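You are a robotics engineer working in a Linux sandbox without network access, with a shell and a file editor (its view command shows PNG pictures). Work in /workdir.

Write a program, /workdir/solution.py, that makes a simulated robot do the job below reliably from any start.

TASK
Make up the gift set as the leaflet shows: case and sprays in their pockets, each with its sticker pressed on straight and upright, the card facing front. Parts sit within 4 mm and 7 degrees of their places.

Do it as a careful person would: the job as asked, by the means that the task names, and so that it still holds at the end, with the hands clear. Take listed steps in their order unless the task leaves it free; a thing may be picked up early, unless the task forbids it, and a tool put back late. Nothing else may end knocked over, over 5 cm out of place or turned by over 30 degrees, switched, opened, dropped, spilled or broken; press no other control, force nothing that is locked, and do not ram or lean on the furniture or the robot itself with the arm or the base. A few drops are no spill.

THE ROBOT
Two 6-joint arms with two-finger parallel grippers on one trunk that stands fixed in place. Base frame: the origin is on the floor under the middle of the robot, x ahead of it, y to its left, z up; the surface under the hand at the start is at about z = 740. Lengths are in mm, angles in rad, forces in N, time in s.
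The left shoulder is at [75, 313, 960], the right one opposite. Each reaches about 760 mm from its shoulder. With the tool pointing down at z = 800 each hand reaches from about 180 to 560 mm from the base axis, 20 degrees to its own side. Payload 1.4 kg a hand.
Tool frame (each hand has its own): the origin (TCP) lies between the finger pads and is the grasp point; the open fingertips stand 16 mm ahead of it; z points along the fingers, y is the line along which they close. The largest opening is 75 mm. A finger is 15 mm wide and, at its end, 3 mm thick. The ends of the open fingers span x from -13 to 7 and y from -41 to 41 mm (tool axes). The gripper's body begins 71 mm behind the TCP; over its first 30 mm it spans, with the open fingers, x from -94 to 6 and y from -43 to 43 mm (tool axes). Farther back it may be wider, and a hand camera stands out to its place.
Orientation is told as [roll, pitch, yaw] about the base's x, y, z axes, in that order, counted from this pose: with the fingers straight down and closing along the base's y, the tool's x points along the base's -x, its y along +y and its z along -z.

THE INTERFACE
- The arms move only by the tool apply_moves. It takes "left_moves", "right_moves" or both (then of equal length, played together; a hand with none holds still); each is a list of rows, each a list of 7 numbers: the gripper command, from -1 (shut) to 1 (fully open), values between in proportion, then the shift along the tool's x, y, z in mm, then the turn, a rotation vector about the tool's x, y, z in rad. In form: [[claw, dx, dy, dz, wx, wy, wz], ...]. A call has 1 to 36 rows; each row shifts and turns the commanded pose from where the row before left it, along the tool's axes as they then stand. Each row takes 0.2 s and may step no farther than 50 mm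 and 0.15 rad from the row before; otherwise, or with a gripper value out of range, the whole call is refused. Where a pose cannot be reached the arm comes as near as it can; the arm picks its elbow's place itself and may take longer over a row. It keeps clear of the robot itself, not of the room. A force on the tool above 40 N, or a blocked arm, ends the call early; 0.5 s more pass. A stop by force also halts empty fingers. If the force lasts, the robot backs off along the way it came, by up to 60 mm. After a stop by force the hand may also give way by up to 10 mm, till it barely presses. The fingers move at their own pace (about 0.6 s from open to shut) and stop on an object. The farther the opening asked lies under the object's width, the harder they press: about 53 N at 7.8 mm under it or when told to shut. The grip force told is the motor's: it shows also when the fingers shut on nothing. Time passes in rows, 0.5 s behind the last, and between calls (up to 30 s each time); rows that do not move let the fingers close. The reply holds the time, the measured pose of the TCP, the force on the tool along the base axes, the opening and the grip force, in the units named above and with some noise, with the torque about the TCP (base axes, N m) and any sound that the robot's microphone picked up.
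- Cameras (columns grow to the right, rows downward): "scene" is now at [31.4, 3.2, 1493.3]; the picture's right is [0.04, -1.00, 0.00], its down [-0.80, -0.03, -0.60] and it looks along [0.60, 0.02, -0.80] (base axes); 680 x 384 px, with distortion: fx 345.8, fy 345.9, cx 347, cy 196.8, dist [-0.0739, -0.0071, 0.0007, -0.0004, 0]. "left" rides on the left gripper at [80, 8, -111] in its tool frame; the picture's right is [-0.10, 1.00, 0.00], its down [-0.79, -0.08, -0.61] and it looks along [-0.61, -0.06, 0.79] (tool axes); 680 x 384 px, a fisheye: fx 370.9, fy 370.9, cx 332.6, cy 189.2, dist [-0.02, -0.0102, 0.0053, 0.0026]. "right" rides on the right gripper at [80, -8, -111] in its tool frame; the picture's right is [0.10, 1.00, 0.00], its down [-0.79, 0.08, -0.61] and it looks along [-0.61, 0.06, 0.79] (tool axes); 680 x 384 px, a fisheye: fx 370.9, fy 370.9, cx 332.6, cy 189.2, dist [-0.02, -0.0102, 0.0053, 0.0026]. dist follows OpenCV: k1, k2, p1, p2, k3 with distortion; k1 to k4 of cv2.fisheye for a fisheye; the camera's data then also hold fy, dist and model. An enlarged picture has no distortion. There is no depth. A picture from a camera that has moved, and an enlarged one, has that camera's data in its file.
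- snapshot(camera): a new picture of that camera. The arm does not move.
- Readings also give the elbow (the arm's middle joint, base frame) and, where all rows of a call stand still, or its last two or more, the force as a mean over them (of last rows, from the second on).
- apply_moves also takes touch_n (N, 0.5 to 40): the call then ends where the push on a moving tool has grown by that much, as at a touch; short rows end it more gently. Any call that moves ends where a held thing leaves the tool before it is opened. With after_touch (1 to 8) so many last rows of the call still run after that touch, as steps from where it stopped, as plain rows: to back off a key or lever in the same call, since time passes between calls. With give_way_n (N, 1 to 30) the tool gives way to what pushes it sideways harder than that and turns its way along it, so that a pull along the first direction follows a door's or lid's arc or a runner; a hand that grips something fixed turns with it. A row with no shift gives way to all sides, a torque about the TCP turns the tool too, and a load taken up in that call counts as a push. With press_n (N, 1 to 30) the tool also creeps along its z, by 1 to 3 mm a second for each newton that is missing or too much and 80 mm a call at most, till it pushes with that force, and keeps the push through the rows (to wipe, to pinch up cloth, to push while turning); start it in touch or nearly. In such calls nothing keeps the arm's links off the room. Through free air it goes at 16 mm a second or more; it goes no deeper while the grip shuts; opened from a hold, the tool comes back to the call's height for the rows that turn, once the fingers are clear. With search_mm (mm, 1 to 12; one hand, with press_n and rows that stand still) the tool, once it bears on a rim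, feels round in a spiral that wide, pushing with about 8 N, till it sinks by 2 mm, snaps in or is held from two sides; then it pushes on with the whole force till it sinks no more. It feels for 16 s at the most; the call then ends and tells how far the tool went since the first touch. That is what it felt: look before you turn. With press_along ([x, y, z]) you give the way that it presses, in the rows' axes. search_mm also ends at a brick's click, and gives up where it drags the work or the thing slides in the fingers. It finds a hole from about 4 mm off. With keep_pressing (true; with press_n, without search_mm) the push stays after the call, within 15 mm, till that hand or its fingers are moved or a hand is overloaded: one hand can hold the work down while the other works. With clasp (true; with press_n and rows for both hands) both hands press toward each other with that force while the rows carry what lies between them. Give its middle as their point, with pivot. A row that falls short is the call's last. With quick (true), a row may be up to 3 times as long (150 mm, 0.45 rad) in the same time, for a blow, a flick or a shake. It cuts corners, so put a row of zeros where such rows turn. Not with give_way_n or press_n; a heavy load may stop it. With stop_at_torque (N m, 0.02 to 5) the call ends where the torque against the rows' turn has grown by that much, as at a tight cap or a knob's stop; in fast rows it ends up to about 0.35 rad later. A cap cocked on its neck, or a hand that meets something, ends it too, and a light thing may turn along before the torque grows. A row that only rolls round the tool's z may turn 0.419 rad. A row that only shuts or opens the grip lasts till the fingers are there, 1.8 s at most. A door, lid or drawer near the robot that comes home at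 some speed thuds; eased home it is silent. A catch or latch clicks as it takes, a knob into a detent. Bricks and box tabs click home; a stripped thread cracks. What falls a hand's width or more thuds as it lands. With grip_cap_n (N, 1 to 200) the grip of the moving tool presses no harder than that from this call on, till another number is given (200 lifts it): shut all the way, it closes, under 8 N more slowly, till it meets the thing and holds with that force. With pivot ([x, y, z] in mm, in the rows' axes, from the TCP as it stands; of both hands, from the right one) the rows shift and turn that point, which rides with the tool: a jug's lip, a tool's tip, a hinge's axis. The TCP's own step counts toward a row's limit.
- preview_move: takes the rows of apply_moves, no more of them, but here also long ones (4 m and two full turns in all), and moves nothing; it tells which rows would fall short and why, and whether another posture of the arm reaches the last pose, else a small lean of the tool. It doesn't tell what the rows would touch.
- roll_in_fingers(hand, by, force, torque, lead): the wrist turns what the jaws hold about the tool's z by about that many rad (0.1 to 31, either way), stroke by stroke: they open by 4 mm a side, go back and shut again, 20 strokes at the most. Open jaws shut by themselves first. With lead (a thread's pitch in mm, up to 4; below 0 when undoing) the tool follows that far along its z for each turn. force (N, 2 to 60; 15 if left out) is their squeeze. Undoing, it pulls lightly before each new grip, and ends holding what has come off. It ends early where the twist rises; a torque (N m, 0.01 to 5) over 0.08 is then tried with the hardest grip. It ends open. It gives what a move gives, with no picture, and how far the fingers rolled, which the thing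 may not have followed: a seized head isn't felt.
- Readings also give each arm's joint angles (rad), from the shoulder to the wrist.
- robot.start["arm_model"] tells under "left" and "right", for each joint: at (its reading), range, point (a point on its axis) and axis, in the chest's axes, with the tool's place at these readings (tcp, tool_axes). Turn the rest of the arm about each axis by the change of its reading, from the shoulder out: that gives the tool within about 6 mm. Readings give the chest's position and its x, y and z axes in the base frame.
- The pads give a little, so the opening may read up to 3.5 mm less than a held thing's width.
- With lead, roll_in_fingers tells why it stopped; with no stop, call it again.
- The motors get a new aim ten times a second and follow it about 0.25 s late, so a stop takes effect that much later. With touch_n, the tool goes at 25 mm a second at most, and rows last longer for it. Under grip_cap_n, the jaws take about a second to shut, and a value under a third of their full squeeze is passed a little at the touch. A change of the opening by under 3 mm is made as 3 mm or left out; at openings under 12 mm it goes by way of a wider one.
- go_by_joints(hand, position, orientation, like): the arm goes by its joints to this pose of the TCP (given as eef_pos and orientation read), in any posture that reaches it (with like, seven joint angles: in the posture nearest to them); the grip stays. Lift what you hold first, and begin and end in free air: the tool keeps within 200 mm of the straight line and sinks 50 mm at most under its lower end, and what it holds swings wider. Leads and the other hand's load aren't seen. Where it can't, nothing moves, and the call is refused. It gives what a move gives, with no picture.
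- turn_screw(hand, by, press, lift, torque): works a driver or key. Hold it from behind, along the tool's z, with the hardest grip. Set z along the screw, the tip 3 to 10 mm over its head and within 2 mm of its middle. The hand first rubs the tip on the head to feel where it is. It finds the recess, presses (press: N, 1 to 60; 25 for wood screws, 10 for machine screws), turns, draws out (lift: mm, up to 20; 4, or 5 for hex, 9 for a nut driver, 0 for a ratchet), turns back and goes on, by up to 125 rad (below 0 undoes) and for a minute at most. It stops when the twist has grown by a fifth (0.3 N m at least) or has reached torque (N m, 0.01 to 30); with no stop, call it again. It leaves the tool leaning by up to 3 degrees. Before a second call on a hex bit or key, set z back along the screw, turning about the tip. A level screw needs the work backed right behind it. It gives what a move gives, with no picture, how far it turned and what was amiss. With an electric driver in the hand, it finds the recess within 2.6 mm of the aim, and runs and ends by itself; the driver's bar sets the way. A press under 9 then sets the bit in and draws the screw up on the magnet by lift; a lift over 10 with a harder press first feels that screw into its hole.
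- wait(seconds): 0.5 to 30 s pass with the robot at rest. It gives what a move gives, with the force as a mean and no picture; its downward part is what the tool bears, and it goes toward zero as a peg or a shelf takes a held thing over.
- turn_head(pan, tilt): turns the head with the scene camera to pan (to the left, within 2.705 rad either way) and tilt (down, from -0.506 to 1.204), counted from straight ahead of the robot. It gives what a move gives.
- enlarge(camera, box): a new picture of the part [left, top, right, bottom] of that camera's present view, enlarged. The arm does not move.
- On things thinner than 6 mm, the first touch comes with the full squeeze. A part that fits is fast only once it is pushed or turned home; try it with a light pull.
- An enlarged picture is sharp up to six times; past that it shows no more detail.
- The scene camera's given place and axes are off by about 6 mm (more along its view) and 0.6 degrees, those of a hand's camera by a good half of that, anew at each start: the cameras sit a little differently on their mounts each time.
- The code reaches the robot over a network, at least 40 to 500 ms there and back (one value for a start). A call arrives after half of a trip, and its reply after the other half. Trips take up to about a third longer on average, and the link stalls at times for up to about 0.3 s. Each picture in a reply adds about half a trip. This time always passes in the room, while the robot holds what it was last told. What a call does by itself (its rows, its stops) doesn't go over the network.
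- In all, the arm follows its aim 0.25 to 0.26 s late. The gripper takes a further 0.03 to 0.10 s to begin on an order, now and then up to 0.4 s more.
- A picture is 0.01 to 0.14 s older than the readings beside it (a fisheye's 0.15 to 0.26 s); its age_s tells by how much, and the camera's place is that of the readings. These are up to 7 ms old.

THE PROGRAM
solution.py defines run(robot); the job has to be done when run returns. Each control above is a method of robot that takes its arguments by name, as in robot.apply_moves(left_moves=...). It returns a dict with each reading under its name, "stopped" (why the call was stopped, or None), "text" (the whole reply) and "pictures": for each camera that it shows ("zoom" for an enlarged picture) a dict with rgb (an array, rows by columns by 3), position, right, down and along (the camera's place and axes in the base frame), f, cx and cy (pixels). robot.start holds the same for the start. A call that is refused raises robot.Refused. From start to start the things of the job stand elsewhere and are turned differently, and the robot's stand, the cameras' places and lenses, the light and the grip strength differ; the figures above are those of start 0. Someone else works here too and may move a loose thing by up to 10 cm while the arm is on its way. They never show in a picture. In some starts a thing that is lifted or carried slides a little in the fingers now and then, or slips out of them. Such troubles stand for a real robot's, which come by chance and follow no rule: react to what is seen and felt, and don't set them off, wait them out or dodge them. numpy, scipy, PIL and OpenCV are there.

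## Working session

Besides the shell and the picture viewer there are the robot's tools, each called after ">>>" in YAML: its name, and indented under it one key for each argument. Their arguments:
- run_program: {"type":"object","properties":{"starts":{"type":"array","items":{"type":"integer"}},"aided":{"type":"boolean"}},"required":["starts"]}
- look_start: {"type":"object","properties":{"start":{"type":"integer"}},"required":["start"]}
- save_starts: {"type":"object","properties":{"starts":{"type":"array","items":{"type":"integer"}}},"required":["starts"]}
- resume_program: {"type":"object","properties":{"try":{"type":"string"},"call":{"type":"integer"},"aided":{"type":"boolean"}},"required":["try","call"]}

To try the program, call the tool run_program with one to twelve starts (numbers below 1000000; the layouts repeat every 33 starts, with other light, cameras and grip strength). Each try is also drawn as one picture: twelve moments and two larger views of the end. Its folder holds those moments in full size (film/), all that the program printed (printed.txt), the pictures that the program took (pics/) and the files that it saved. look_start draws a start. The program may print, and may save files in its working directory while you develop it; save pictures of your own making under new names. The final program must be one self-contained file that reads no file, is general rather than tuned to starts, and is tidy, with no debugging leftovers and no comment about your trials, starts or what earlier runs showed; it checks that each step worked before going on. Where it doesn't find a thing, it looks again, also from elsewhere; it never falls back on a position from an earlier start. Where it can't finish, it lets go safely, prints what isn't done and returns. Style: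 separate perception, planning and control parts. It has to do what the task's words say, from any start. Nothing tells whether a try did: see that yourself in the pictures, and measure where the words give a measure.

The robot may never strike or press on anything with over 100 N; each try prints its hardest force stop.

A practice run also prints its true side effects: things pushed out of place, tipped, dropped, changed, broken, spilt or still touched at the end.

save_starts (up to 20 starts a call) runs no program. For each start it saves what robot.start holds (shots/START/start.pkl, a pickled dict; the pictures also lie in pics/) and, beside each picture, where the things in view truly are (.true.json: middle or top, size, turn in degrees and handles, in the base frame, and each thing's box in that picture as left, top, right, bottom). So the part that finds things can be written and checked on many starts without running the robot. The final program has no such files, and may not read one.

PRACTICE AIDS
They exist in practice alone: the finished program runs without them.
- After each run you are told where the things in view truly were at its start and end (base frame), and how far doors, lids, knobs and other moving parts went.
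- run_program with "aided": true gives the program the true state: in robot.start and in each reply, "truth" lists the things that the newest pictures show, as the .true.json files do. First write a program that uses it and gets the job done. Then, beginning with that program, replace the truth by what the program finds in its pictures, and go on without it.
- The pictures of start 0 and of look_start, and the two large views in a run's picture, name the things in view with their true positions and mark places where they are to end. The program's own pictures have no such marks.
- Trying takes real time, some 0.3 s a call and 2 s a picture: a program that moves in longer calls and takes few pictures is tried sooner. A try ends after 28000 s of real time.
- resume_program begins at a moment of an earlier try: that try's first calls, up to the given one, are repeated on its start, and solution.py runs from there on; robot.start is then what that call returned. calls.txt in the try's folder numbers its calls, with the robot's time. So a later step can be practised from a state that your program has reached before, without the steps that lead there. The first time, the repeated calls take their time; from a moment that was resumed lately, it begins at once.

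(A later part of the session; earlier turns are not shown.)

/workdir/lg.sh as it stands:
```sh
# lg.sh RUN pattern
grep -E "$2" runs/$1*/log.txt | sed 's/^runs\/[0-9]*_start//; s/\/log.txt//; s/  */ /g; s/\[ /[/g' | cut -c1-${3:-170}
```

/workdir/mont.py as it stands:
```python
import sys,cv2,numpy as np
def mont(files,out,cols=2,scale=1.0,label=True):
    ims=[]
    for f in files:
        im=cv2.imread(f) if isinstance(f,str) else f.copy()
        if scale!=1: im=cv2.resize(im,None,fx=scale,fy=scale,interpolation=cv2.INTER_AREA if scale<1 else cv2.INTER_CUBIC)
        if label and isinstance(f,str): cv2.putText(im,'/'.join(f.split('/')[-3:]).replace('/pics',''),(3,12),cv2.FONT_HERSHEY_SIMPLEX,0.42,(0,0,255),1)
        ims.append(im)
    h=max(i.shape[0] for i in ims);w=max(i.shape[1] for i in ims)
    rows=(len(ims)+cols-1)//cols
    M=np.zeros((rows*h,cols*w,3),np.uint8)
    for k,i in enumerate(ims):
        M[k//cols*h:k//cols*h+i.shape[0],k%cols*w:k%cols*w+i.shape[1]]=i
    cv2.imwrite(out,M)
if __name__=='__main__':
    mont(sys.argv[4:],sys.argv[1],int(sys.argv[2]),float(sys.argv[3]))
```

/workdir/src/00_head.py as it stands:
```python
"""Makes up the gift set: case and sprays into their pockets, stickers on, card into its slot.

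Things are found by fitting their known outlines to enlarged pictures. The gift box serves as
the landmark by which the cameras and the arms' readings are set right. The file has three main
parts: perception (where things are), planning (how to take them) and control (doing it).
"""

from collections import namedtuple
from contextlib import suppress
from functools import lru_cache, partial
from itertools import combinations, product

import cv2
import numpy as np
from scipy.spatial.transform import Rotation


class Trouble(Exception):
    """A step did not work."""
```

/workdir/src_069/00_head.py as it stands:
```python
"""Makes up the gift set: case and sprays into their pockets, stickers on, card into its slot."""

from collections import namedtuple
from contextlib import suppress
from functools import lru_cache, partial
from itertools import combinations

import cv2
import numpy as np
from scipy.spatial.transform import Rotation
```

>>> run_program:
  starts: [34,39,41,44,45,48,49,52,9903,99007,495011,990016]
  aided: true

```text
start 34: the program ran to its end; ended at 784 s after 422 calls; force stops 0; side effects: none; picture: runs/070_start34/film.png
truly, at the start (base frame, mm): yellow mask case middle [490.0, 142.0, 759.0], turned -88.0 degrees; pink pocket spray middle [480.0, 334.0, 765.0], turned 9.0 degrees; blue pocket spray middle [496.0, 219.0, 765.0], turned -86.0 degrees; navy sticker middle [556.0, -310.0, 814.0], turned -90.0 degrees; green sticker middle [543.0, -370.0, 814.0], turned -90.0 degrees; orange sticker middle [543.0, -250.0, 814.0], turned -90.0 degrees; yellow greeting card middle [628.0, 240.0, 811.0], turned -90.0 degrees; pen pot middle [-15.0, 580.0, 799.0], turned 180.0 degrees; sticker peel block middle [572.0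, -310.0, 781.0], turned -90.0 degrees
truly, at the end (base frame, mm): yellow mask case middle [489.0, -46.0, 774.0], turned -90.0 degrees; pink pocket spray middle [489.0, 29.0, 777.0], turned -90.0 degrees; blue pocket spray middle [489.0, -136.0, 777.0], turned -90.0 degrees; navy sticker middle [488.0, -46.0, 785.0], turned -91.0 degrees; green sticker middle [467.0, 35.0, 794.0], turned -90.0 degrees; orange sticker middle [468.0, -129.0, 794.0], turned -90.0 degrees; yellow greeting card middle [562.0, -46.0, 814.0], turned -90.0 degrees; pen pot middle [-15.0, 580.0, 799.0], turned 180.0 degrees; sticker peel block middle [570.0, -309.0, 781.0], turned -90.0 degrees
The gift set is made up.

start 39: the program ran to its end; ended at 830 s after 469 calls; force stops 0; side effects: none; picture: runs/070_start39/film.png
truly, at the start (base frame, mm): yellow mask case middle [490.0, 142.0, 759.0], turned -88.0 degrees; pink pocket spray middle [499.0, 297.0, 765.0], turned -95.0 degrees; blue pocket spray middle [496.0, 219.0, 765.0], turned -86.0 degrees; navy sticker middle [556.0, -310.0, 814.0], turned -90.0 degrees; green sticker middle [543.0, -370.0, 814.0], turned -90.0 degrees; orange sticker middle [543.0, -250.0, 814.0], turned -90.0 degrees; yellow greeting card middle [628.0, 240.0, 811.0], turned -90.0 degrees; pen pot middle [-15.0, 580.0, 799.0], turned 180.0 degrees; sticker peel block middle [572.0, -310.0, 781.0], turned -90.0 degrees
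truly, at the end (base frame, mm): yellow mask case middle [488.0, -46.0, 774.0], turned -90.0 degrees; pink pocket spray middle [489.0, 29.0, 777.0], turned -90.0 degrees; blue pocket spray middle [488.0, -136.0, 777.0], turned -90.0 degrees; navy sticker middle [487.0, -46.0, 785.0], turned -90.0 degrees; green sticker middle [467.0, 35.0, 794.0], turned -90.0 degrees; orange sticker middle [468.0, -128.0, 794.0], turned -90.0 degrees; yellow greeting card middle [559.0, -47.0, 814.0], turned -90.0 degrees; pen pot middle [-15.0, 580.0, 799.0], turned 180.0 degrees; sticker peel block middle [572.0, -310.0, 781.0], turned -90.0 degrees; marker pen middle [-70.0, 710.0, 759.0], turned -172.0 degrees
The gift set is made up.

start 41: the program ran to its end; ended at 715 s after 426 calls; force stops 0; side effects: none; picture: runs/070_start41/film.png
truly, at the start (base frame, mm): yellow mask case middle [490.0, 192.0, 759.0], turned -88.0 degrees; pink pocket spray middle [499.0, 347.0, 765.0], turned -95.0 degrees; blue pocket spray middle [496.0, 269.0, 765.0], turned -86.0 degrees; navy sticker middle [556.0, -260.0, 814.0], turned -90.0 degrees; green sticker middle [543.0, -320.0, 814.0], turned -90.0 degrees; orange sticker middle [543.0, -200.0, 814.0], turned -90.0 degrees; yellow greeting card middle [627.0, 290.0, 811.0], turned -90.0 degrees; pen pot middle [-15.0, 630.0, 799.0], turned 180.0 degrees; sticker peel block middle [572.0, -260.0, 781.0], turned -90.0 degrees
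truly, at the end (base frame, mm): yellow mask case middle [490.0, 5.0, 774.0], turned -90.0 degrees; pink pocket spray middle [490.0, 80.0, 777.0], turned -90.0 degrees; blue pocket spray middle [489.0, -86.0, 777.0], turned -91.0 degrees; navy sticker middle [490.0, 6.0, 785.0], turned -90.0 degrees; green sticker middle [468.0, 87.0, 794.0], turned -90.0 degrees; orange sticker middle [468.0, -77.0, 794.0], turned -91.0 degrees; yellow greeting card middle [564.0, 5.0, 814.0], turned -90.0 degrees; pen pot middle [-15.0, 630.0, 799.0], turned 180.0 degrees; sticker peel block middle [572.0, -260.0, 781.0], turned -90.0 degrees
The gift set is made up.

start 44: the program ran to its end; ended at 738 s after 426 calls; force stops 0; side effects: none; picture: runs/070_start44/film.png
truly, at the start (base frame, mm): yellow mask case middle [490.0, 192.0, 759.0], turned -88.0 degrees; pink pocket spray middle [499.0, 347.0, 765.0], turned -95.0 degrees; blue pocket spray middle [496.0, 269.0, 765.0], turned -86.0 degrees; navy sticker middle [556.0, -260.0, 814.0], turned -90.0 degrees; green sticker middle [543.0, -320.0, 814.0], turned -90.0 degrees; orange sticker middle [543.0, -200.0, 814.0], turned -90.0 degrees; yellow greeting card middle [628.0, 290.0, 811.0], turned -90.0 degrees; pen pot middle [-15.0, 630.0, 799.0], turned 180.0 degrees; sticker peel block middle [572.0, -260.0, 781.0], turned -90.0 degrees
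truly, at the end (base frame, mm): yellow mask case middle [490.0, 6.0, 774.0], turned -90.0 degrees; pink pocket spray middle [488.0, 80.0, 777.0], turned -90.0 degrees; blue pocket spray middle [490.0, -84.0, 777.0], turned -90.0 degrees; navy sticker middle [489.0, 4.0, 785.0], turned -90.0 degrees; green sticker middle [467.0, 87.0, 794.0], turned -89.0 degrees; orange sticker middle [467.0, -78.0, 794.0], turned -91.0 degrees; yellow greeting card middle [560.0, 5.0, 814.0], turned -90.0 degrees; pen pot middle [-15.0, 630.0, 799.0], turned 180.0 degrees; sticker peel block middle [571.0, -260.0, 781.0], turned -90.0 degrees
The gift set is made up.

start 45: the program ran to its end; ended at 760 s after 409 calls; force stops 0; side effects: none; picture: runs/070_start45/film.png
truly, at the start (base frame, mm): yellow mask case middle [490.0, 192.0, 759.0], turned -88.0 degrees; pink pocket spray middle [499.0, 347.0, 765.0], turned -95.0 degrees; blue pocket spray middle [496.0, 269.0, 765.0], turned -86.0 degrees; navy sticker middle [556.0, -260.0, 814.0], turned -90.0 degrees; green sticker middle [543.0, -320.0, 814.0], turned -90.0 degrees; orange sticker middle [543.0, -200.0, 814.0], turned -90.0 degrees; yellow greeting card middle [627.0, 290.0, 811.0], turned -90.0 degrees; pen pot middle [-15.0, 630.0, 799.0], turned 180.0 degrees; sticker peel block middle [572.0, -260.0, 781.0], turned -90.0 degrees
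truly, at the end (base frame, mm): yellow mask case middle [490.0, 5.0, 774.0], turned -90.0 degrees; pink pocket spray middle [489.0, 80.0, 777.0], turned -90.0 degrees; blue pocket spray middle [489.0, -85.0, 777.0], turned -90.0 degrees; navy sticker middle [489.0, 4.0, 785.0], turned -90.0 degrees; green sticker middle [467.0, 86.0, 794.0], turned -90.0 degrees; orange sticker middle [467.0, -77.0, 794.0], turned -90.0 degrees; yellow greeting card middle [560.0, 4.0, 814.0], turned -90.0 degrees; pen pot middle [-15.0, 630.0, 799.0], turned 180.0 degrees; sticker peel block middle [571.0, -260.0, 781.0], turned -90.0 degrees
The gift set is made up.

start 48: the program ran to its end; ended at 756 s after 416 calls; force stops 0; side effects: none; picture: runs/070_start48/film.png
truly, at the start (base frame, mm): yellow mask case middle [490.0, 192.0, 759.0], turned -88.0 degrees; pink pocket spray middle [499.0, 347.0, 765.0], turned -95.0 degrees; blue pocket spray middle [496.0, 269.0, 765.0], turned -86.0 degrees; navy sticker middle [556.0, -260.0, 814.0], turned -90.0 degrees; green sticker middle [543.0, -320.0, 814.0], turned -90.0 degrees; orange sticker middle [543.0, -200.0, 814.0], turned -90.0 degrees; yellow greeting card middle [628.0, 290.0, 811.0], turned -90.0 degrees; pen pot middle [-15.0, 630.0, 799.0], turned 180.0 degrees; sticker peel block middle [572.0, -260.0, 781.0], turned -90.0 degrees
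truly, at the end (base frame, mm): yellow mask case middle [488.0, 3.0, 774.0], turned -90.0 degrees; pink pocket spray middle [489.0, 79.0, 777.0], turned -90.0 degrees; blue pocket spray middle [489.0, -86.0, 777.0], turned -90.0 degrees; navy sticker middle [488.0, 2.0, 785.0], turned -91.0 degrees; green sticker middle [468.0, 87.0, 794.0], turned -89.0 degrees; orange sticker middle [468.0, -79.0, 794.0], turned -91.0 degrees; yellow greeting card middle [561.0, 4.0, 814.0], turned -90.0 degrees; pen pot middle [-15.0, 630.0, 799.0], turned 180.0 degrees; sticker peel block middle [571.0, -260.0, 781.0], turned -90.0 degrees
The gift set is made up.

start 49: the program ran to its end; ended at 990 s after 505 calls; force stops 0; side effects: none; picture: runs/070_start49/film.png
truly, at the start (base frame, mm): yellow mask case middle [490.0, 142.0, 759.0], turned -88.0 degrees; pink pocket spray middle [499.0, 297.0, 765.0], turned -95.0 degrees; blue pocket spray middle [496.0, 219.0, 765.0], turned -86.0 degrees; navy sticker middle [556.0, -310.0, 814.0], turned -90.0 degrees; green sticker middle [543.0, -370.0, 814.0], turned -90.0 degrees; orange sticker middle [543.0, -250.0, 814.0], turned -90.0 degrees; yellow greeting card middle [628.0, 240.0, 811.0], turned -90.0 degrees; pen pot middle [-15.0, 580.0, 799.0], turned 180.0 degrees; sticker peel block middle [572.0, -310.0, 781.0], turned -90.0 degrees
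truly, at the end (base frame, mm): yellow mask case middle [488.0, -46.0, 774.0], turned -90.0 degrees; pink pocket spray middle [488.0, 29.0, 777.0], turned -90.0 degrees; blue pocket spray middle [489.0, -136.0, 777.0], turned -90.0 degrees; navy sticker middle [488.0, -45.0, 785.0], turned -90.0 degrees; green sticker middle [466.0, 36.0, 794.0], turned -89.0 degrees; orange sticker middle [468.0, -127.0, 794.0], turned -90.0 degrees; yellow greeting card middle [560.0, -46.0, 814.0], turned -90.0 degrees; pen pot middle [-15.0, 580.0, 799.0], turned 180.0 degrees; sticker peel block middle [572.0, -310.0, 781.0], turned -90.0 degrees
The gift set is made up.

start 52: the program ran to its end; ended at 778 s after 442 calls; force stops 0; side effects: none; picture: runs/070_start52/film.png
truly, at the start (base frame, mm): yellow mask case middle [490.0, 242.0, 759.0], turned -88.0 degrees; pink pocket spray middle [506.0, 426.0, 765.0], turned 33.0 degrees; blue pocket spray middle [496.0, 319.0, 765.0], turned -86.0 degrees; navy sticker middle [556.0, -210.0, 814.0], turned -90.0 degrees; green sticker middle [543.0, -270.0, 814.0], turned -90.0 degrees; orange sticker middle [543.0, -150.0, 814.0], turned -90.0 degrees; yellow greeting card middle [627.0, 340.0, 811.0], turned -90.0 degrees; sticker peel block middle [572.0, -210.0, 781.0], turned -90.0 degrees; gift box middle [500.0, 55.0, 760.0], turned -90.0 degrees; gift set board middle [545.0, 55.0, 753.0], turned -90.0 degrees
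truly, at the end (base frame, mm): yellow mask case middle [489.0, 56.0, 774.0], turned -90.0 degrees; pink pocket spray middle [489.0, 130.0, 777.0], turned -90.0 degrees; blue pocket spray middle [488.0, -35.0, 777.0], turned -90.0 degrees; navy sticker middle [488.0, 56.0, 785.0], turned -89.0 degrees; green sticker middle [466.0, 139.0, 794.0], turned -89.0 degrees; orange sticker middle [467.0, -26.0, 794.0], turned -90.0 degrees; yellow greeting card middle [564.0, 56.0, 814.0], turned -90.0 degrees; pen pot middle [-15.0, 680.0, 799.0], turned 180.0 degrees; sticker peel block middle [571.0, -210.0, 781.0], turned -90.0 degrees
The gift set is made up.

start 9903: the program ran to its end; ended at 944 s after 460 calls; force stops 0; side effects: none; picture: runs/070_start9903/film.png
truly, at the start (base frame, mm): yellow mask case middle [490.0, 192.0, 759.0], turned -88.0 degrees; pink pocket spray middle [499.0, 347.0, 765.0], turned -95.0 degrees; blue pocket spray middle [496.0, 269.0, 765.0], turned -86.0 degrees; navy sticker middle [556.0, -260.0, 814.0], turned -90.0 degrees; green sticker middle [543.0, -320.0, 814.0], turned -90.0 degrees; orange sticker middle [543.0, -200.0, 814.0], turned -90.0 degrees; yellow greeting card middle [628.0, 290.0, 811.0], turned -90.0 degrees; gift box middle [500.0, 5.0, 760.0], turned -90.0 degrees; gift set board middle [545.0, 5.0, 753.0], turned -90.0 degrees; sticker peel block middle [572.0, -260.0, 781.0], turned -90.0 degrees
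truly, at the end (base frame, mm): yellow mask case middle [489.0, 5.0, 774.0], turned -90.0 degrees; pink pocket spray middle [489.0, 79.0, 777.0], turned -90.0 degrees; blue pocket spray middle [490.0, -86.0, 777.0], turned -90.0 degrees; navy sticker middle [488.0, 4.0, 785.0], turned -90.0 degrees; green sticker middle [467.0, 85.0, 794.0], turned -89.0 degrees; orange sticker middle [468.0, -79.0, 794.0], turned -90.0 degrees; yellow greeting card middle [564.0, 4.0, 814.0], turned -90.0 degrees; sticker peel block middle [570.0, -260.0, 781.0], turned -90.0 degrees
The gift set is made up.

start 99007: the program ran to its end; ended at 843 s after 422 calls; force stops 0; side effects: none; picture: runs/070_start99007/film.png
truly, at the start (base frame, mm): yellow mask case middle [490.0, 192.0, 759.0], turned -88.0 degrees; pink pocket spray middle [499.0, 347.0, 765.0], turned -95.0 degrees; blue pocket spray middle [496.0, 269.0, 765.0], turned -86.0 degrees; navy sticker middle [556.0, -260.0, 814.0], turned -90.0 degrees; green sticker middle [543.0, -320.0, 814.0], turned -90.0 degrees; orange sticker middle [543.0, -200.0, 814.0], turned -90.0 degrees; yellow greeting card middle [628.0, 290.0, 811.0], turned -90.0 degrees; sticker peel block middle [572.0, -260.0, 781.0], turned -90.0 degrees; gift box middle [500.0, 5.0, 760.0], turned -90.0 degrees; gift set board middle [545.0, 5.0, 753.0], turned -90.0 degrees
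truly, at the end (base frame, mm): yellow mask case middle [490.0, 5.0, 774.0], turned -90.0 degrees; pink pocket spray middle [488.0, 79.0, 777.0], turned -90.0 degrees; blue pocket spray middle [489.0, -86.0, 777.0], turned -90.0 degrees; navy sticker middle [490.0, 6.0, 785.0], turned -90.0 degrees; green sticker middle [466.0, 86.0, 794.0], turned -90.0 degrees; orange sticker middle [468.0, -77.0, 794.0], turned -90.0 degrees; yellow greeting card middle [560.0, 4.0, 814.0], turned -90.0 degrees; sticker peel block middle [571.0, -260.0, 781.0], turned -90.0 degrees
The gift set is made up.

start 495011: the program ran to its end; ended at 793 s after 478 calls; force stops 0; side effects: none; picture: runs/070_start495011/film.png
truly, at the start (base frame, mm): yellow mask case middle [490.0, 192.0, 759.0], turned -88.0 degrees; pink pocket spray middle [499.0, 347.0, 765.0], turned -95.0 degrees; blue pocket spray middle [496.0, 269.0, 765.0], turned -86.0 degrees; navy sticker middle [556.0, -260.0, 814.0], turned -90.0 degrees; green sticker middle [543.0, -320.0, 814.0], turned -90.0 degrees; orange sticker middle [543.0, -200.0, 814.0], turned -90.0 degrees; yellow greeting card middle [627.0, 290.0, 811.0], turned -90.0 degrees; pen pot middle [-15.0, 630.0, 799.0], turned 180.0 degrees; sticker peel block middle [572.0, -260.0, 781.0], turned -90.0 degrees
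truly, at the end (base frame, mm): yellow mask case middle [490.0, 5.0, 774.0], turned -90.0 degrees; pink pocket spray middle [490.0, 80.0, 777.0], turned -90.0 degrees; blue pocket spray middle [489.0, -85.0, 777.0], turned -90.0 degrees; navy sticker middle [490.0, 5.0, 785.0], turned -90.0 degrees; green sticker middle [469.0, 86.0, 794.0], turned -90.0 degrees; orange sticker middle [468.0, -78.0, 794.0], turned -90.0 degrees; yellow greeting card middle [608.0, 291.0, 764.0], turned -89.0 degrees; pen pot middle [-15.0, 630.0, 799.0], turned 180.0 degrees; sticker peel block middle [571.0, -260.0, 781.0], turned -90.0 degrees
Gave up on 'the card in its slot': the card was not found.
Not done: the card in its slot.

start 990016: the program ran to its end; ended at 736 s after 425 calls; force stops 0; side effects: none; picture: runs/070_start990016/film.png
truly, at the start (base frame, mm): yellow mask case middle [490.0, 142.0, 759.0], turned -88.0 degrees; pink pocket spray middle [499.0, 297.0, 765.0], turned -95.0 degrees; blue pocket spray middle [496.0, 219.0, 765.0], turned -86.0 degrees; navy sticker middle [556.0, -310.0, 814.0], turned -90.0 degrees; green sticker middle [543.0, -370.0, 814.0], turned -90.0 degrees; orange sticker middle [543.0, -250.0, 814.0], turned -90.0 degrees; yellow greeting card middle [628.0, 240.0, 811.0], turned -90.0 degrees; pen pot middle [-15.0, 580.0, 799.0], turned 180.0 degrees; sticker peel block middle [572.0, -310.0, 781.0], turned -90.0 degrees
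truly, at the end (base frame, mm): yellow mask case middle [489.0, -45.0, 774.0], turned -90.0 degrees; pink pocket spray middle [489.0, 29.0, 777.0], turned -90.0 degrees; blue pocket spray middle [488.0, -136.0, 777.0], turned -90.0 degrees; navy sticker middle [489.0, -44.0, 785.0], turned -90.0 degrees; green sticker middle [467.0, 36.0, 794.0], turned -90.0 degrees; orange sticker middle [467.0, -128.0, 794.0], turned -89.0 degrees; yellow greeting card middle [560.0, -46.0, 814.0], turned -90.0 degrees; pen pot middle [-15.0, 580.0, 799.0], turned 180.0 degrees; sticker peel block middle [571.0, -310.0, 781.0], turned -90.0 degrees; marker pen middle [-70.0, 710.0, 759.0], turned -172.0 degrees
The gift set is made up.
```

```bash
cd /workdir; sed -n '/CHECKPOINT card/,$p' runs/070_start495011/log.txt | cut -c1-200 | head -70; awk '$1>=370' runs/070_start495011/moves.txt | cut -c1-190 | head -50; sh lg.sh 070 TROUBLE 120
```

```text
[396 673s] CHECKPOINT card call 396
[397 673s]  fit 106 align_head v [136] sup 0.99 seen 1.00 d [-0. -0.  0.] [-0.  0. -0.]deg -> [507.6   8.6 772. ] rpy[-0.   0.   0.2]
[399 673s]  fit 107 fit_standing_card v [138] sup 0.94 seen 0.61 d [ 8.8  2.3 -0.2] [-0.3 -3.6 -0.1]deg -> [634.8 294.3 749.8] rpy[-0.3 -3.6 -0.1]
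[399 673s] PLAN tilt 20 lean 37 stop [-20. 270. -24.]
[402 683s]  fit 108 fit_landmark v [139] sup 0.81 seen 0.81 d [ 1.1 -0.3 -0.8] [-0.1 -0.1  0. ]deg -> [508.8   8.4 771.2] rpy[-0.1 -0.1  0.2]
[403 683s]  fit 109 fit_landmark v [140] sup 0.81 seen 0.81 d [ 0.  0. -0.] [-0.  0.  0.]deg -> [507.7   8.7 772. ] rpy[-0.   0.   0.2]
[403 683s] > CardStep approach
[406 690s]  fit 110 fit_standing_card v [141] sup 0.92 seen 0.47 d [-1.2  3.3 -6.8] [0.7 0.5 0.3]deg -> [633.6 297.6 743. ] rpy[ 0.4 -3.1  0.1]
[408 693s]  fit 111 fit_standing_card v [142] sup 0.80 seen 0.48 d [ 1.5 -1.1 -0.2] [ 0.3 -0.1 -0. ]deg -> [635.  296.4 742.7] rpy[ 0.7 -3.2  0.1]
[408 693s] > CardStep draw_out
[415 704s] RAISED -0.25 CARD true [632.0, 288.0, 823.0] yaw 0.0 tilt 2
[415 704s] > CardStep draw_out
[421 713s] STOPPED apply_moves stopped in row 3 (left hand): the held thing left the tool; the commanded pose is now the measured one
[421 713s] TEXT ['stopped in row 3 (left hand): the held thing left the tool; the commanded pose is now the measured one']
[421 713s] TROUBLE the left arm was stopped: stopped in row 3 (left hand): the held thing left the tool; the commanded pose is now the measured one
[422 713s] RAISED 0.0 CARD true [632.0, 290.0, 811.0] yaw 0.0 tilt 2
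[422 713s] > CardStep draw_out
[430 723s] RAISED 12.25 CARD true [644.0, 291.0, 809.0] yaw 1.0 tilt 1
[430 723s] > CardStep take_up
[432 726s] RAISED 0.0 CARD true [627.0, 291.0, 806.0] yaw 0.0 tilt 19
[432 726s]  fit 112 fit_standing_card v [146] sup 0.92 seen 0.33 d [ 3.9 -7.4  0.5] [ -2.5 -11.6  -1.9]deg -> [638.6 286.9 750.3] rpy[ -2.6 -15.3  -1.6]
[432 726s] TROUBLE the card has slid back into its stand
[432 726s] > CardStep let_go
[438 741s]  fit 113 align_head v [147] sup 0.99 seen 1.00 d [0. 0. 0.] [-0.  0. -0.]deg -> [507.6   8.6 772. ] rpy[-0.   0.   0.2]
[440 741s]  fit 114 fit_standing_card v [149] sup 0.11 seen 0.58 d [-0.6 -4.9  0. ] [ 0.  -0.5 -0.9]deg -> [653.4 -28.9 750. ] rpy[ 0.1 -0.5 -4.9]
[444 748s] TROUBLE the card was not found
[444 748s] > CardStep let_go
[448 758s]  fit 115 align_head v [152] sup 0.99 seen 1.00 d [-0. -0.  0.] [-0.  0. -0.]deg -> [507.6   8.6 772. ] rpy[-0.   0.   0.2]
[450 758s]  fit 116 fit_standing_card v [154] sup 0.11 seen 0.58 d [-0.6 -4.9  0. ] [ 0.  -0.5 -0.9]deg -> [653.4 -28.9 750. ] rpy[ 0.1 -0.5 -4.9]
[454 765s] TROUBLE the card was not found
[454 765s] > CardStep let_go
[458 774s]  fit 117 align_head v [157] sup 0.99 seen 1.00 d [-0. -0.  0.] [-0.  0. -0.]deg -> [507.6   8.6 772. ] rpy[-0.   0.   0.2]
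[460 774s]  fit 118 fit_standing_card v [159] sup 0.11 seen 0.58 d [-0.6 -4.9  0. ] [ 0.  -0.5 -0.9]deg -> [653.4 -28.9 750. ] rpy[ 0.1 -0.5 -4.9]
[464 782s] TROUBLE the card was not found
[464 782s] > CardStep let_go
[468 791s]  fit 119 align_head v [162] sup 0.99 seen 1.00 d [-0. -0.  0.] [-0.  0. -0.]deg -> [507.6   8.6 772. ] rpy[-0.   0.   0.2]
[469 791s]  fit 120 confirm_seated v [163] sup 0.98 seen 0.77 d [0.6 0.8 0.2] [ 0.  -0.   0.1]deg -> [496.3   9.4 774.2] rpy[ 0.  -0.   0.3]
[470 791s]  fit 121 confirm_seated v [164] sup 0.94 seen 0.65 d [ 0.2 -0.2  0. ] [-0.2  0.2 -0.1]deg -> [496.1 -73.6 777. ] rpy[-0.2  0.2  0.1]
[471 791s]  fit 122 confirm_seated v [165] sup 0.78 seen 0.64 d [ 1.1  0.6 -0.1] [0.5 0.  0.8]deg -> [496.4  91.2 776.9] rpy[0.5 0.  1. ]
[472 791s]  fit 123 confirm_seated v [166] sup 0.79 seen 0.64 d [ 1.1  0.6 -0.1] [0.5 0.  0.8]deg -> [496.4  91.2 776.9] rpy[0.5 0.  1. ]
[473 791s]  fit 124 fit_laid_sticker v [167] sup 1.00 seen 1.00 d [-0.7 -0.7  0.3] [ 0.2 -0.4 -0.4]deg -> [474.7  90.1 794.3] rpy[ 0.2 -0.4  0.6]
[473 791s]    LAID green sticker off [-0.7 -0.7  0. ] [ 0.  -0.  -0.4]deg TRUE off [ 0.  -1.5  0. ] yaw 0 tilt 0
[474 791s]  fit 125 confirm_seated v [168] sup 0.98 seen 0.77 d [0.6 0.8 0.2] [ 0.  -0.   0.1]deg -> [496.3   9.4 774.2] rpy[ 0.  -0.   0.3]
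[475 791s]  fit 126 fit_laid_sticker v [169] sup 1.00 seen 1.00 d [0.3 0.2 0.4] [-0.  -0.4 -0.1]deg -> [496.6   9.6 785.5] rpy[-0.  -0.4  0.2]
[475 791s]    LAID navy sticker off [0.3 0.2 0. ] [-0.  -0.  -0.1]deg TRUE off [0. 0. 0.] yaw 0 tilt 0
[476 791s]  fit 127 confirm_seated v [170] sup 0.94 seen 0.65 d [ 0.1 -0.2  0. ] [-0.2  0.2 -0.1]deg -> [496.  -73.6 777. ] rpy[-0.2  0.2  0.1]
[477 791s]  fit 128 fit_laid_sticker v [171] sup 1.00 seen 1.00 d [-0.7 -0.6  0.3] [-0.3 -0.7  0.1]deg -> [474.3 -74.2 794.3] rpy[-0.3 -0.7  0.2]
[477 791s]    LAID orange sticker off [-0.7 -0.6  0. ] [-0.  -0.   0.1]deg TRUE off [ 0.  -0.5  0. ] yaw 0 tilt 0
[478 791s]  fit 129 card_is_in_slot v [172] sup 0.00 seen 0.65 d [0. 0. 0.] [0. 0. 0.]deg -> [570.6   8.8 753. ] rpy[0.  0.  0.2]
[478 791s] FINAL mask [1 1 0] y0 t0 | nav [1 1 0] y0 t0 | blue [0 0 0] y0 t0 | ora [0 0 0] y0 t0 | pink [1 2 0] y0 t0 | gre [1 0 0] y0 t0 | card [ 44 287 -50] y1 t104
370 r release to [417.6 -73.1 810.3] len 29.6 err [0.  3.8 4.4] [ 0.4 -0.6 -0.3]deg F [ 2.3  0.6 -2.3] gap 6.0
371 r release to [ 417.1 -221.6  883.3] len 167.2 err [-0.   3.5  6. ] [ 1.  -1.  -0.2]deg F [-0.3  1.5 -2.8] gap 6.0
372 l unpin to [490.2 -71.7 836.3] len 25.0 err [-0.5  0.4 -1.3] [-0.1 -0.1  0. ]deg F [ 0.   0.2 -3.5] gap 0.0
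378 r press to [495.3 -77.  818. ] len 42.3 err [1.5 3.1 5.3] [ 0.8 -0.7 -0.5]deg F [0.6 1.5 2. ] gap 0.0
392 r press to [453.8 -72.1 839.6] len 30.0 err [2.3 1.6 3.8] [ 0.2 -0.2  0. ]deg F [ 0.9  0.3 -2.5] gap 0.0
407 l approach to [629.6 297.6 873.5] len 42.0 err [1.  1.5 0.4] [-0.2 -0.1  0.2]deg F [-4.8 -0.4  0.9] gap 44.5
410 l draw_out to [639.1 296.4 828.3] len 46.4 err [-3.3 -1.8 -5.4] [-0.1  0.8 -0.1]deg F [-5.9 -0.1  1.2] gap 44.5
411 l settle to [639.1 296.4 828.3] len 6.6 err [-0.6  2.3 -0.6] [-0.   0.2  0.2]deg F [ 2.2  0.1 -0.6] gap 44.5
413 l draw_out to [639.1 296.4 828.3] len 2.6 err [1.  2.6 0.3] [ 0.1 -0.3  0.1]deg F [0.7 1.5 0.9] gap 20.4
414 l draw_out to [639.1 296.4 852.3] len 23.8 err [ 2.9 -0.1 -6.3] [-0.  -0.3  0. ]deg F [-1.1  0.3 -3.2] gap 20.2
417 l draw_out to [639.1 296.4 828.3] len 21.4 err [ 0.2 -0.3 -3. ] [ 0.1 -0.2 -0.3]deg F [-8.6  0.4  1.4] gap 44.2
418 l settle to [639.1 296.4 828.3] len 3.1 err [-0.3 -0.4  1.5] [ 0.   0.2 -0.2]deg F [ 5.1  0.  -0.8] gap 44.2
420 l draw_out to [639.1 296.4 828.3] len 1.1 err [ 1.8 -0.4  1.7] [-0.  -0.4 -0.1]deg F [-4.2 -0.1 -0.1] gap 20.6
424 l draw_out to [639.1 296.4 828.3] len 14.9 err [3.5 0.3 0.9] [-0.1 -1.   0.2]deg F [-5.4 -0.3  0.4] gap 44.1
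425 l settle to [639.1 296.4 828.3] len 3.7 err [2.2 0.5 1.9] [ 0.  -0.4  0.1]deg F [-14.2  -2.1   0.2] gap 44.1
426 l settle to [639.1 296.4 828.3] len 2.9 err [ 0.2  0.4 -2.4] [ 0.1 -0.2 -0. ]deg F [ 9.6  0.7 -0.4] gap 44.1
428 l draw_out to [639.1 296.4 828.3] len 2.4 err [ 0.4  0.4 -0.3] [ 0.1 -0.4 -0. ]deg F [-13.6  -0.4  -0.1] gap 19.7
429 l draw_out to [639.1 296.4 852.3] len 24.3 err [10.7  1.2 -0.5] [ 0.2 -2.4 -0. ]deg F [ 1.7 -0.1 -3.4] gap 19.1
431 l take_up to [624.4 296.4 838.5] len 28.7 err [ 4.7 -0.   3.8] [ 0.2 -0.9  0.2]deg F [5.9 1.2 1.5] gap 19.1
434 l let_go to [623.5 296.4 904.6] len 63.2 err [ 2.  -0.1  0.2] [ 0.1 -0.7  0. ]deg F [-3.4 -0.1 -1.7] gap 34.1
446 l let_go to [443.4 207.2 993.3] len 63.2 err [-0.3 -1.5  0.2] [-0.1  0.  -0.1]deg F [-1.7  0.9 -2.4] gap 34.1
456 l let_go to [444.3 208.3 992. ] len 63.2 err [-1.1 -0.5 -2. ] [ 0.   0.3 -0.1]deg F [-1.8  1.1 -2.8] gap 34.1
466 l let_go to [444.6 206.5 992. ] len 63.2 err [-0.2 -1.  -0.4] [-0.   0.1 -0.1]deg F [-0.4  1.  -1.3] gap 34.1
34:[368 703s] TROUBLE the left arm was stopped: stopped in row 3 (left hand): the held thing left the tool; the commande
39:[87 128s] TROUBLE the left arm was stopped: stopped in row 7 (left hand): the held thing left the tool; the commanded
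39:[87 128s] TROUBLE a pose is out of reach
49:[143 220s] TROUBLE the blue spray does not go down
49:[143 220s] TROUBLE a pose is out of reach
495011:[89 117s] TROUBLE the left arm was stopped: stopped in row 7 (left hand): the held thing left the tool; the comma
495011:[421 713s] TROUBLE the left arm was stopped: stopped in row 3 (left hand): the held thing left the tool; the comm
495011:[432 726s] TROUBLE the card has slid back into its stand
495011:[444 748s] TROUBLE the card was not found
495011:[454 765s] TROUBLE the card was not found
495011:[464 782s] TROUBLE the card was not found
9903:[374 786s] TROUBLE the card has slid back into its stand
```

```bash
cd /workdir; for r in runs/068* runs/069* runs/070*; do echo -n "${r#runs/} "; grep -E "RAISED|draw_out|take_up|PLAN|TROUBLE.*(card|left the)" $r/log.txt | sed -n '/PLAN/,$p' | sed -E 's/^\[[0-9]+ [0-9]+s\] //; s/> CardStep draw_out/D/; s/> CardStep take_up/T/; s/RAISED ([-0-9.]+) CARD true \[([0-9]+).0, [0-9.]+, ([0-9]+).0\] yaw [-0-9.]+ tilt ([0-9]+)/\1(\2,\3,\4)/; s/PLAN tilt ([0-9]+).*/t\1/; s/TROUBLE.*left the.*/!/; s/TROUBLE the card //' | tr '\n' ' ' | cut -c1-260; echo; done; python showf.py 070_start495011 4 0.6 v143 v144 v145 v146
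```

```text
068_start1 t20 D 5.75(639,827,4) T 6.75(611,822,24) 

068_start14 t19 D 6.0(636,827,2) T 6.5(612,823,22) does not go into its slot 

068_start15 t26 D 0.0(634,811,4) D 4.75(638,827,4) T 0.0(602,818,31) 

068_start19 t21 D 4.5(636,827,3) T 0.0(625,811,6) has slid back into its stand t23 D ! 0.0(629,811,1) D 7.25(643,827,7) T 7.75(609,821,26) 

068_start2 t23 D 4.75(637,827,4) T 0.0(606,821,27) 

068_start34 t20 D 6.75(638,827,2) T 7.0(612,822,23) 

069_start33 t21 D 0.0(635,811,4) D -0.75(635,822,4) D 0.0(635,811,5) D 9.5(640,827,0) T 0.0(624,804,24) 

069_start35 t23 D 5.75(640,827,4) T 6.25(609,821,26) 

069_start36 t19 D 0.0(633,826,3) D 7.0(638,827,1) T 8.25(616,823,21) 

069_start37 t18 D 3.25(634,827,1) 5.0(639,827,5) T 5.5(613,824,20) 

069_start38 t18 D -1.0(633,824,2) D 4.0(635,827,1) 5.0(637,827,2) T 5.75(613,823,21) 

069_start40 t17 D 5.75(637,827,1) T 6.25(617,824,19) 

069_start42 t19 D 0.0(634,811,4) D ! 5.5(639,827,5) T 5.5(613,823,21) does not go into its slot 

069_start43 t18 D 6.25(633,829,3) T 0.0(626,811,5) has slid back into its stand t20 D 0.0(634,811,4) D 7.25(640,827,4) T 7.5(613,823,22) 

069_start46 t18 D 8.0(639,827,1) T 9.25(618,824,19) 

069_start47 t18 D 7.75(639,827,2) T 8.0(616,823,20) 

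069_start50 t19 D 5.0(636,827,2) T 5.25(613,823,21) 

069_start51 t18 D 0.0(633,811,3) D 8.25(638,827,1) T 8.25(616,823,21) 

070_start34 t19 D ! 0.0(634,811,4) D 6.75(639,827,3) T 8.5(617,823,20) 

070_start39 t24 D 4.5(635,827,1) 5.5(637,827,2) T 0.0(606,820,29) 

070_start41 t17 D -0.25(632,826,1) D 8.5(638,827,0) T 0.0(638,802,29) 

070_start44 t20 D 5.0(636,827,2) T 6.75(611,822,24) 

070_start45 t20 D 7.0(638,827,1) T 10.25(616,822,23) 

070_start48 t26 D 0.0(634,811,4) D 5.0(640,827,5) T 0.0(603,818,32) 

070_start49 t19 D -1.25(633,823,2) D 6.75(637,827,0) T 7.5(615,823,22) 

070_start495011 t20 D -0.25(632,823,2) D ! 0.0(632,811,2) D 12.25(644,809,1) T 0.0(627,806,19) has slid back into its stand was not found was not found was not found 

070_start52 t20 D 5.5(638,827,3) T 6.75(613,823,22) 

070_start990016 t19 D 0.0(635,812,5) D 7.0(638,827,1) T 8.25(615,823,23) 

070_start99007 t17 D 4.25(635,827,1) 5.0(637,827,3) T 5.25(614,824,19) 

070_start9903 t19 D 7.25(633,830,5) T 0.0(626,811,5) has slid back into its stand t21 D 0.0(634,811,4) D 0.0(634,811,4) D 9.75(642,827,3) T 11.0(614,822,25) 
```

View /workdir/pics/a.png

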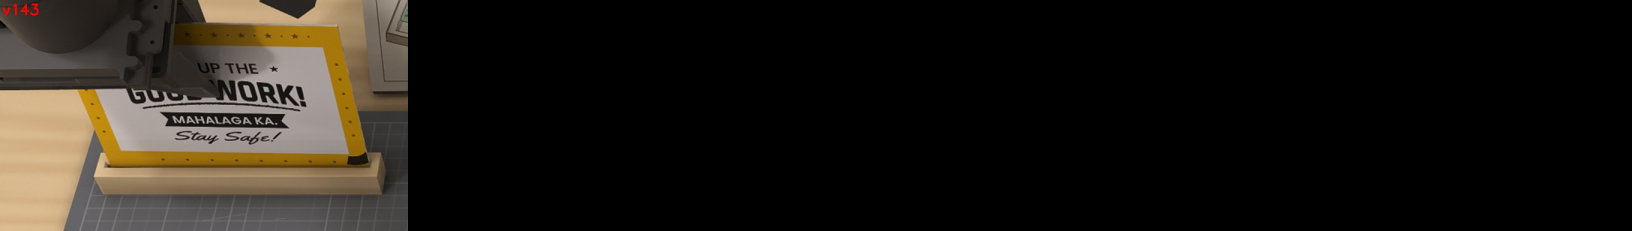

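```bash
cd /workdir; python mont.py pics/a.png 2 1.0 runs/070_start495011/v144.png runs/070_start495011/v145.png runs/070_start495011/v146.png runs/070_start9903/$(grep -B1 "slid back" runs/070_start9903/log.txt | head -1 | sed -E 's/.*v \[([0-9]+)\].*/v\1.png/'); grep -h -B1 "slid back" runs/06[89]*/log.txt runs/070*/log.txt | grep fit | cut -c1-200; grep -h -A1 "RAISED 0.0" runs/06[89]*/log.txt runs/070*/log.txt | grep fit_standing | cut -c1-200
```

```text
[61 87s]  fit 23 fit_standing_card v [33] sup 1.00 seen 0.30 d [-0.1 -0.6 -0.2] [-0.2 -2.9 -0.3]deg -> [626.8 343.1 749.6] rpy[-0.4 -5.  -0.4]
[404 806s]  fit 112 fit_standing_card v [143] sup 0.97 seen 0.33 d [-0.4  1.1 -0.2] [-0.  -0.2 -0.3]deg -> [612.  327.4 749.6] rpy[-0.3 -3.9 -0.7]
[432 726s]  fit 112 fit_standing_card v [146] sup 0.92 seen 0.33 d [ 3.9 -7.4  0.5] [ -2.5 -11.6  -1.9]deg -> [638.6 286.9 750.3] rpy[ -2.6 -15.3  -1.6]
[374 786s]  fit 106 fit_standing_card v [137] sup 0.97 seen 0.31 d [ 0.1 -1.4  0.1] [-0.4 -0.8  0.1]deg -> [627.2 284.2 749.9] rpy[-0.6 -4.4 -0.6]
[65 93s]  fit 23 fit_standing_card v [34] sup 0.00 seen 0.15 d [0. 0. 0.] [0. 0. 0.]deg -> [628.3 292.9 749.8] rpy[-0.2 -2.1 -0.4]
[61 87s]  fit 23 fit_standing_card v [33] sup 1.00 seen 0.30 d [-0.1 -0.6 -0.2] [-0.2 -2.9 -0.3]deg -> [626.8 343.1 749.6] rpy[-0.4 -5.  -0.4]
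[61 81s]  fit 23 fit_standing_card v [33] sup 0.00 seen 0.16 d [0. 0. 0.] [0. 0. 0.]deg -> [626.  340.8 749.9] rpy[-0.2 -2.3 -0.3]
[465 930s]  fit 129 fit_standing_card v [167] sup 0.04 seen 0.42 d [-0.3 -0.  -0.1] [ -0.1 -18.4   0.2]deg -> [628.  282.5 749.9] rpy[ -0.4 -22.2   0.3]
[404 806s]  fit 112 fit_standing_card v [143] sup 0.97 seen 0.33 d [-0.4  1.1 -0.2] [-0.  -0.2 -0.3]deg -> [612.  327.4 749.6] rpy[-0.3 -3.9 -0.7]
[426 766s]  fit 114 fit_standing_card v [148] sup 0.00 seen 0.10 d [0. 0. 0.] [0. 0. 0.]deg -> [635.9 240.2 749.9] rpy[-0.  -3.9 -0.5]
[382 658s]  fit 105 fit_standing_card v [136] sup 0.23 seen 0.39 d [-0.2 -0.5 -0.1] [ -3.4 -12.5   4. ]deg -> [633.1 282.  749.8] rpy[ -4.  -16.1   4.2]
[370 688s]  fit 104 fit_standing_card v [134] sup 0.00 seen 0.12 d [0. 0. 0.] [0. 0. 0.]deg -> [624.  291.2 749.8] rpy[-0.2 -3.6 -0.2]
[432 726s]  fit 112 fit_standing_card v [146] sup 0.92 seen 0.33 d [ 3.9 -7.4  0.5] [ -2.5 -11.6  -1.9]deg -> [638.6 286.9 750.3] rpy[ -2.6 -15.3  -1.6]
[374 786s]  fit 106 fit_standing_card v [137] sup 0.97 seen 0.31 d [ 0.1 -1.4  0.1] [-0.4 -0.8  0.1]deg -> [627.2 284.2 749.9] rpy[-0.6 -4.4 -0.6]
```

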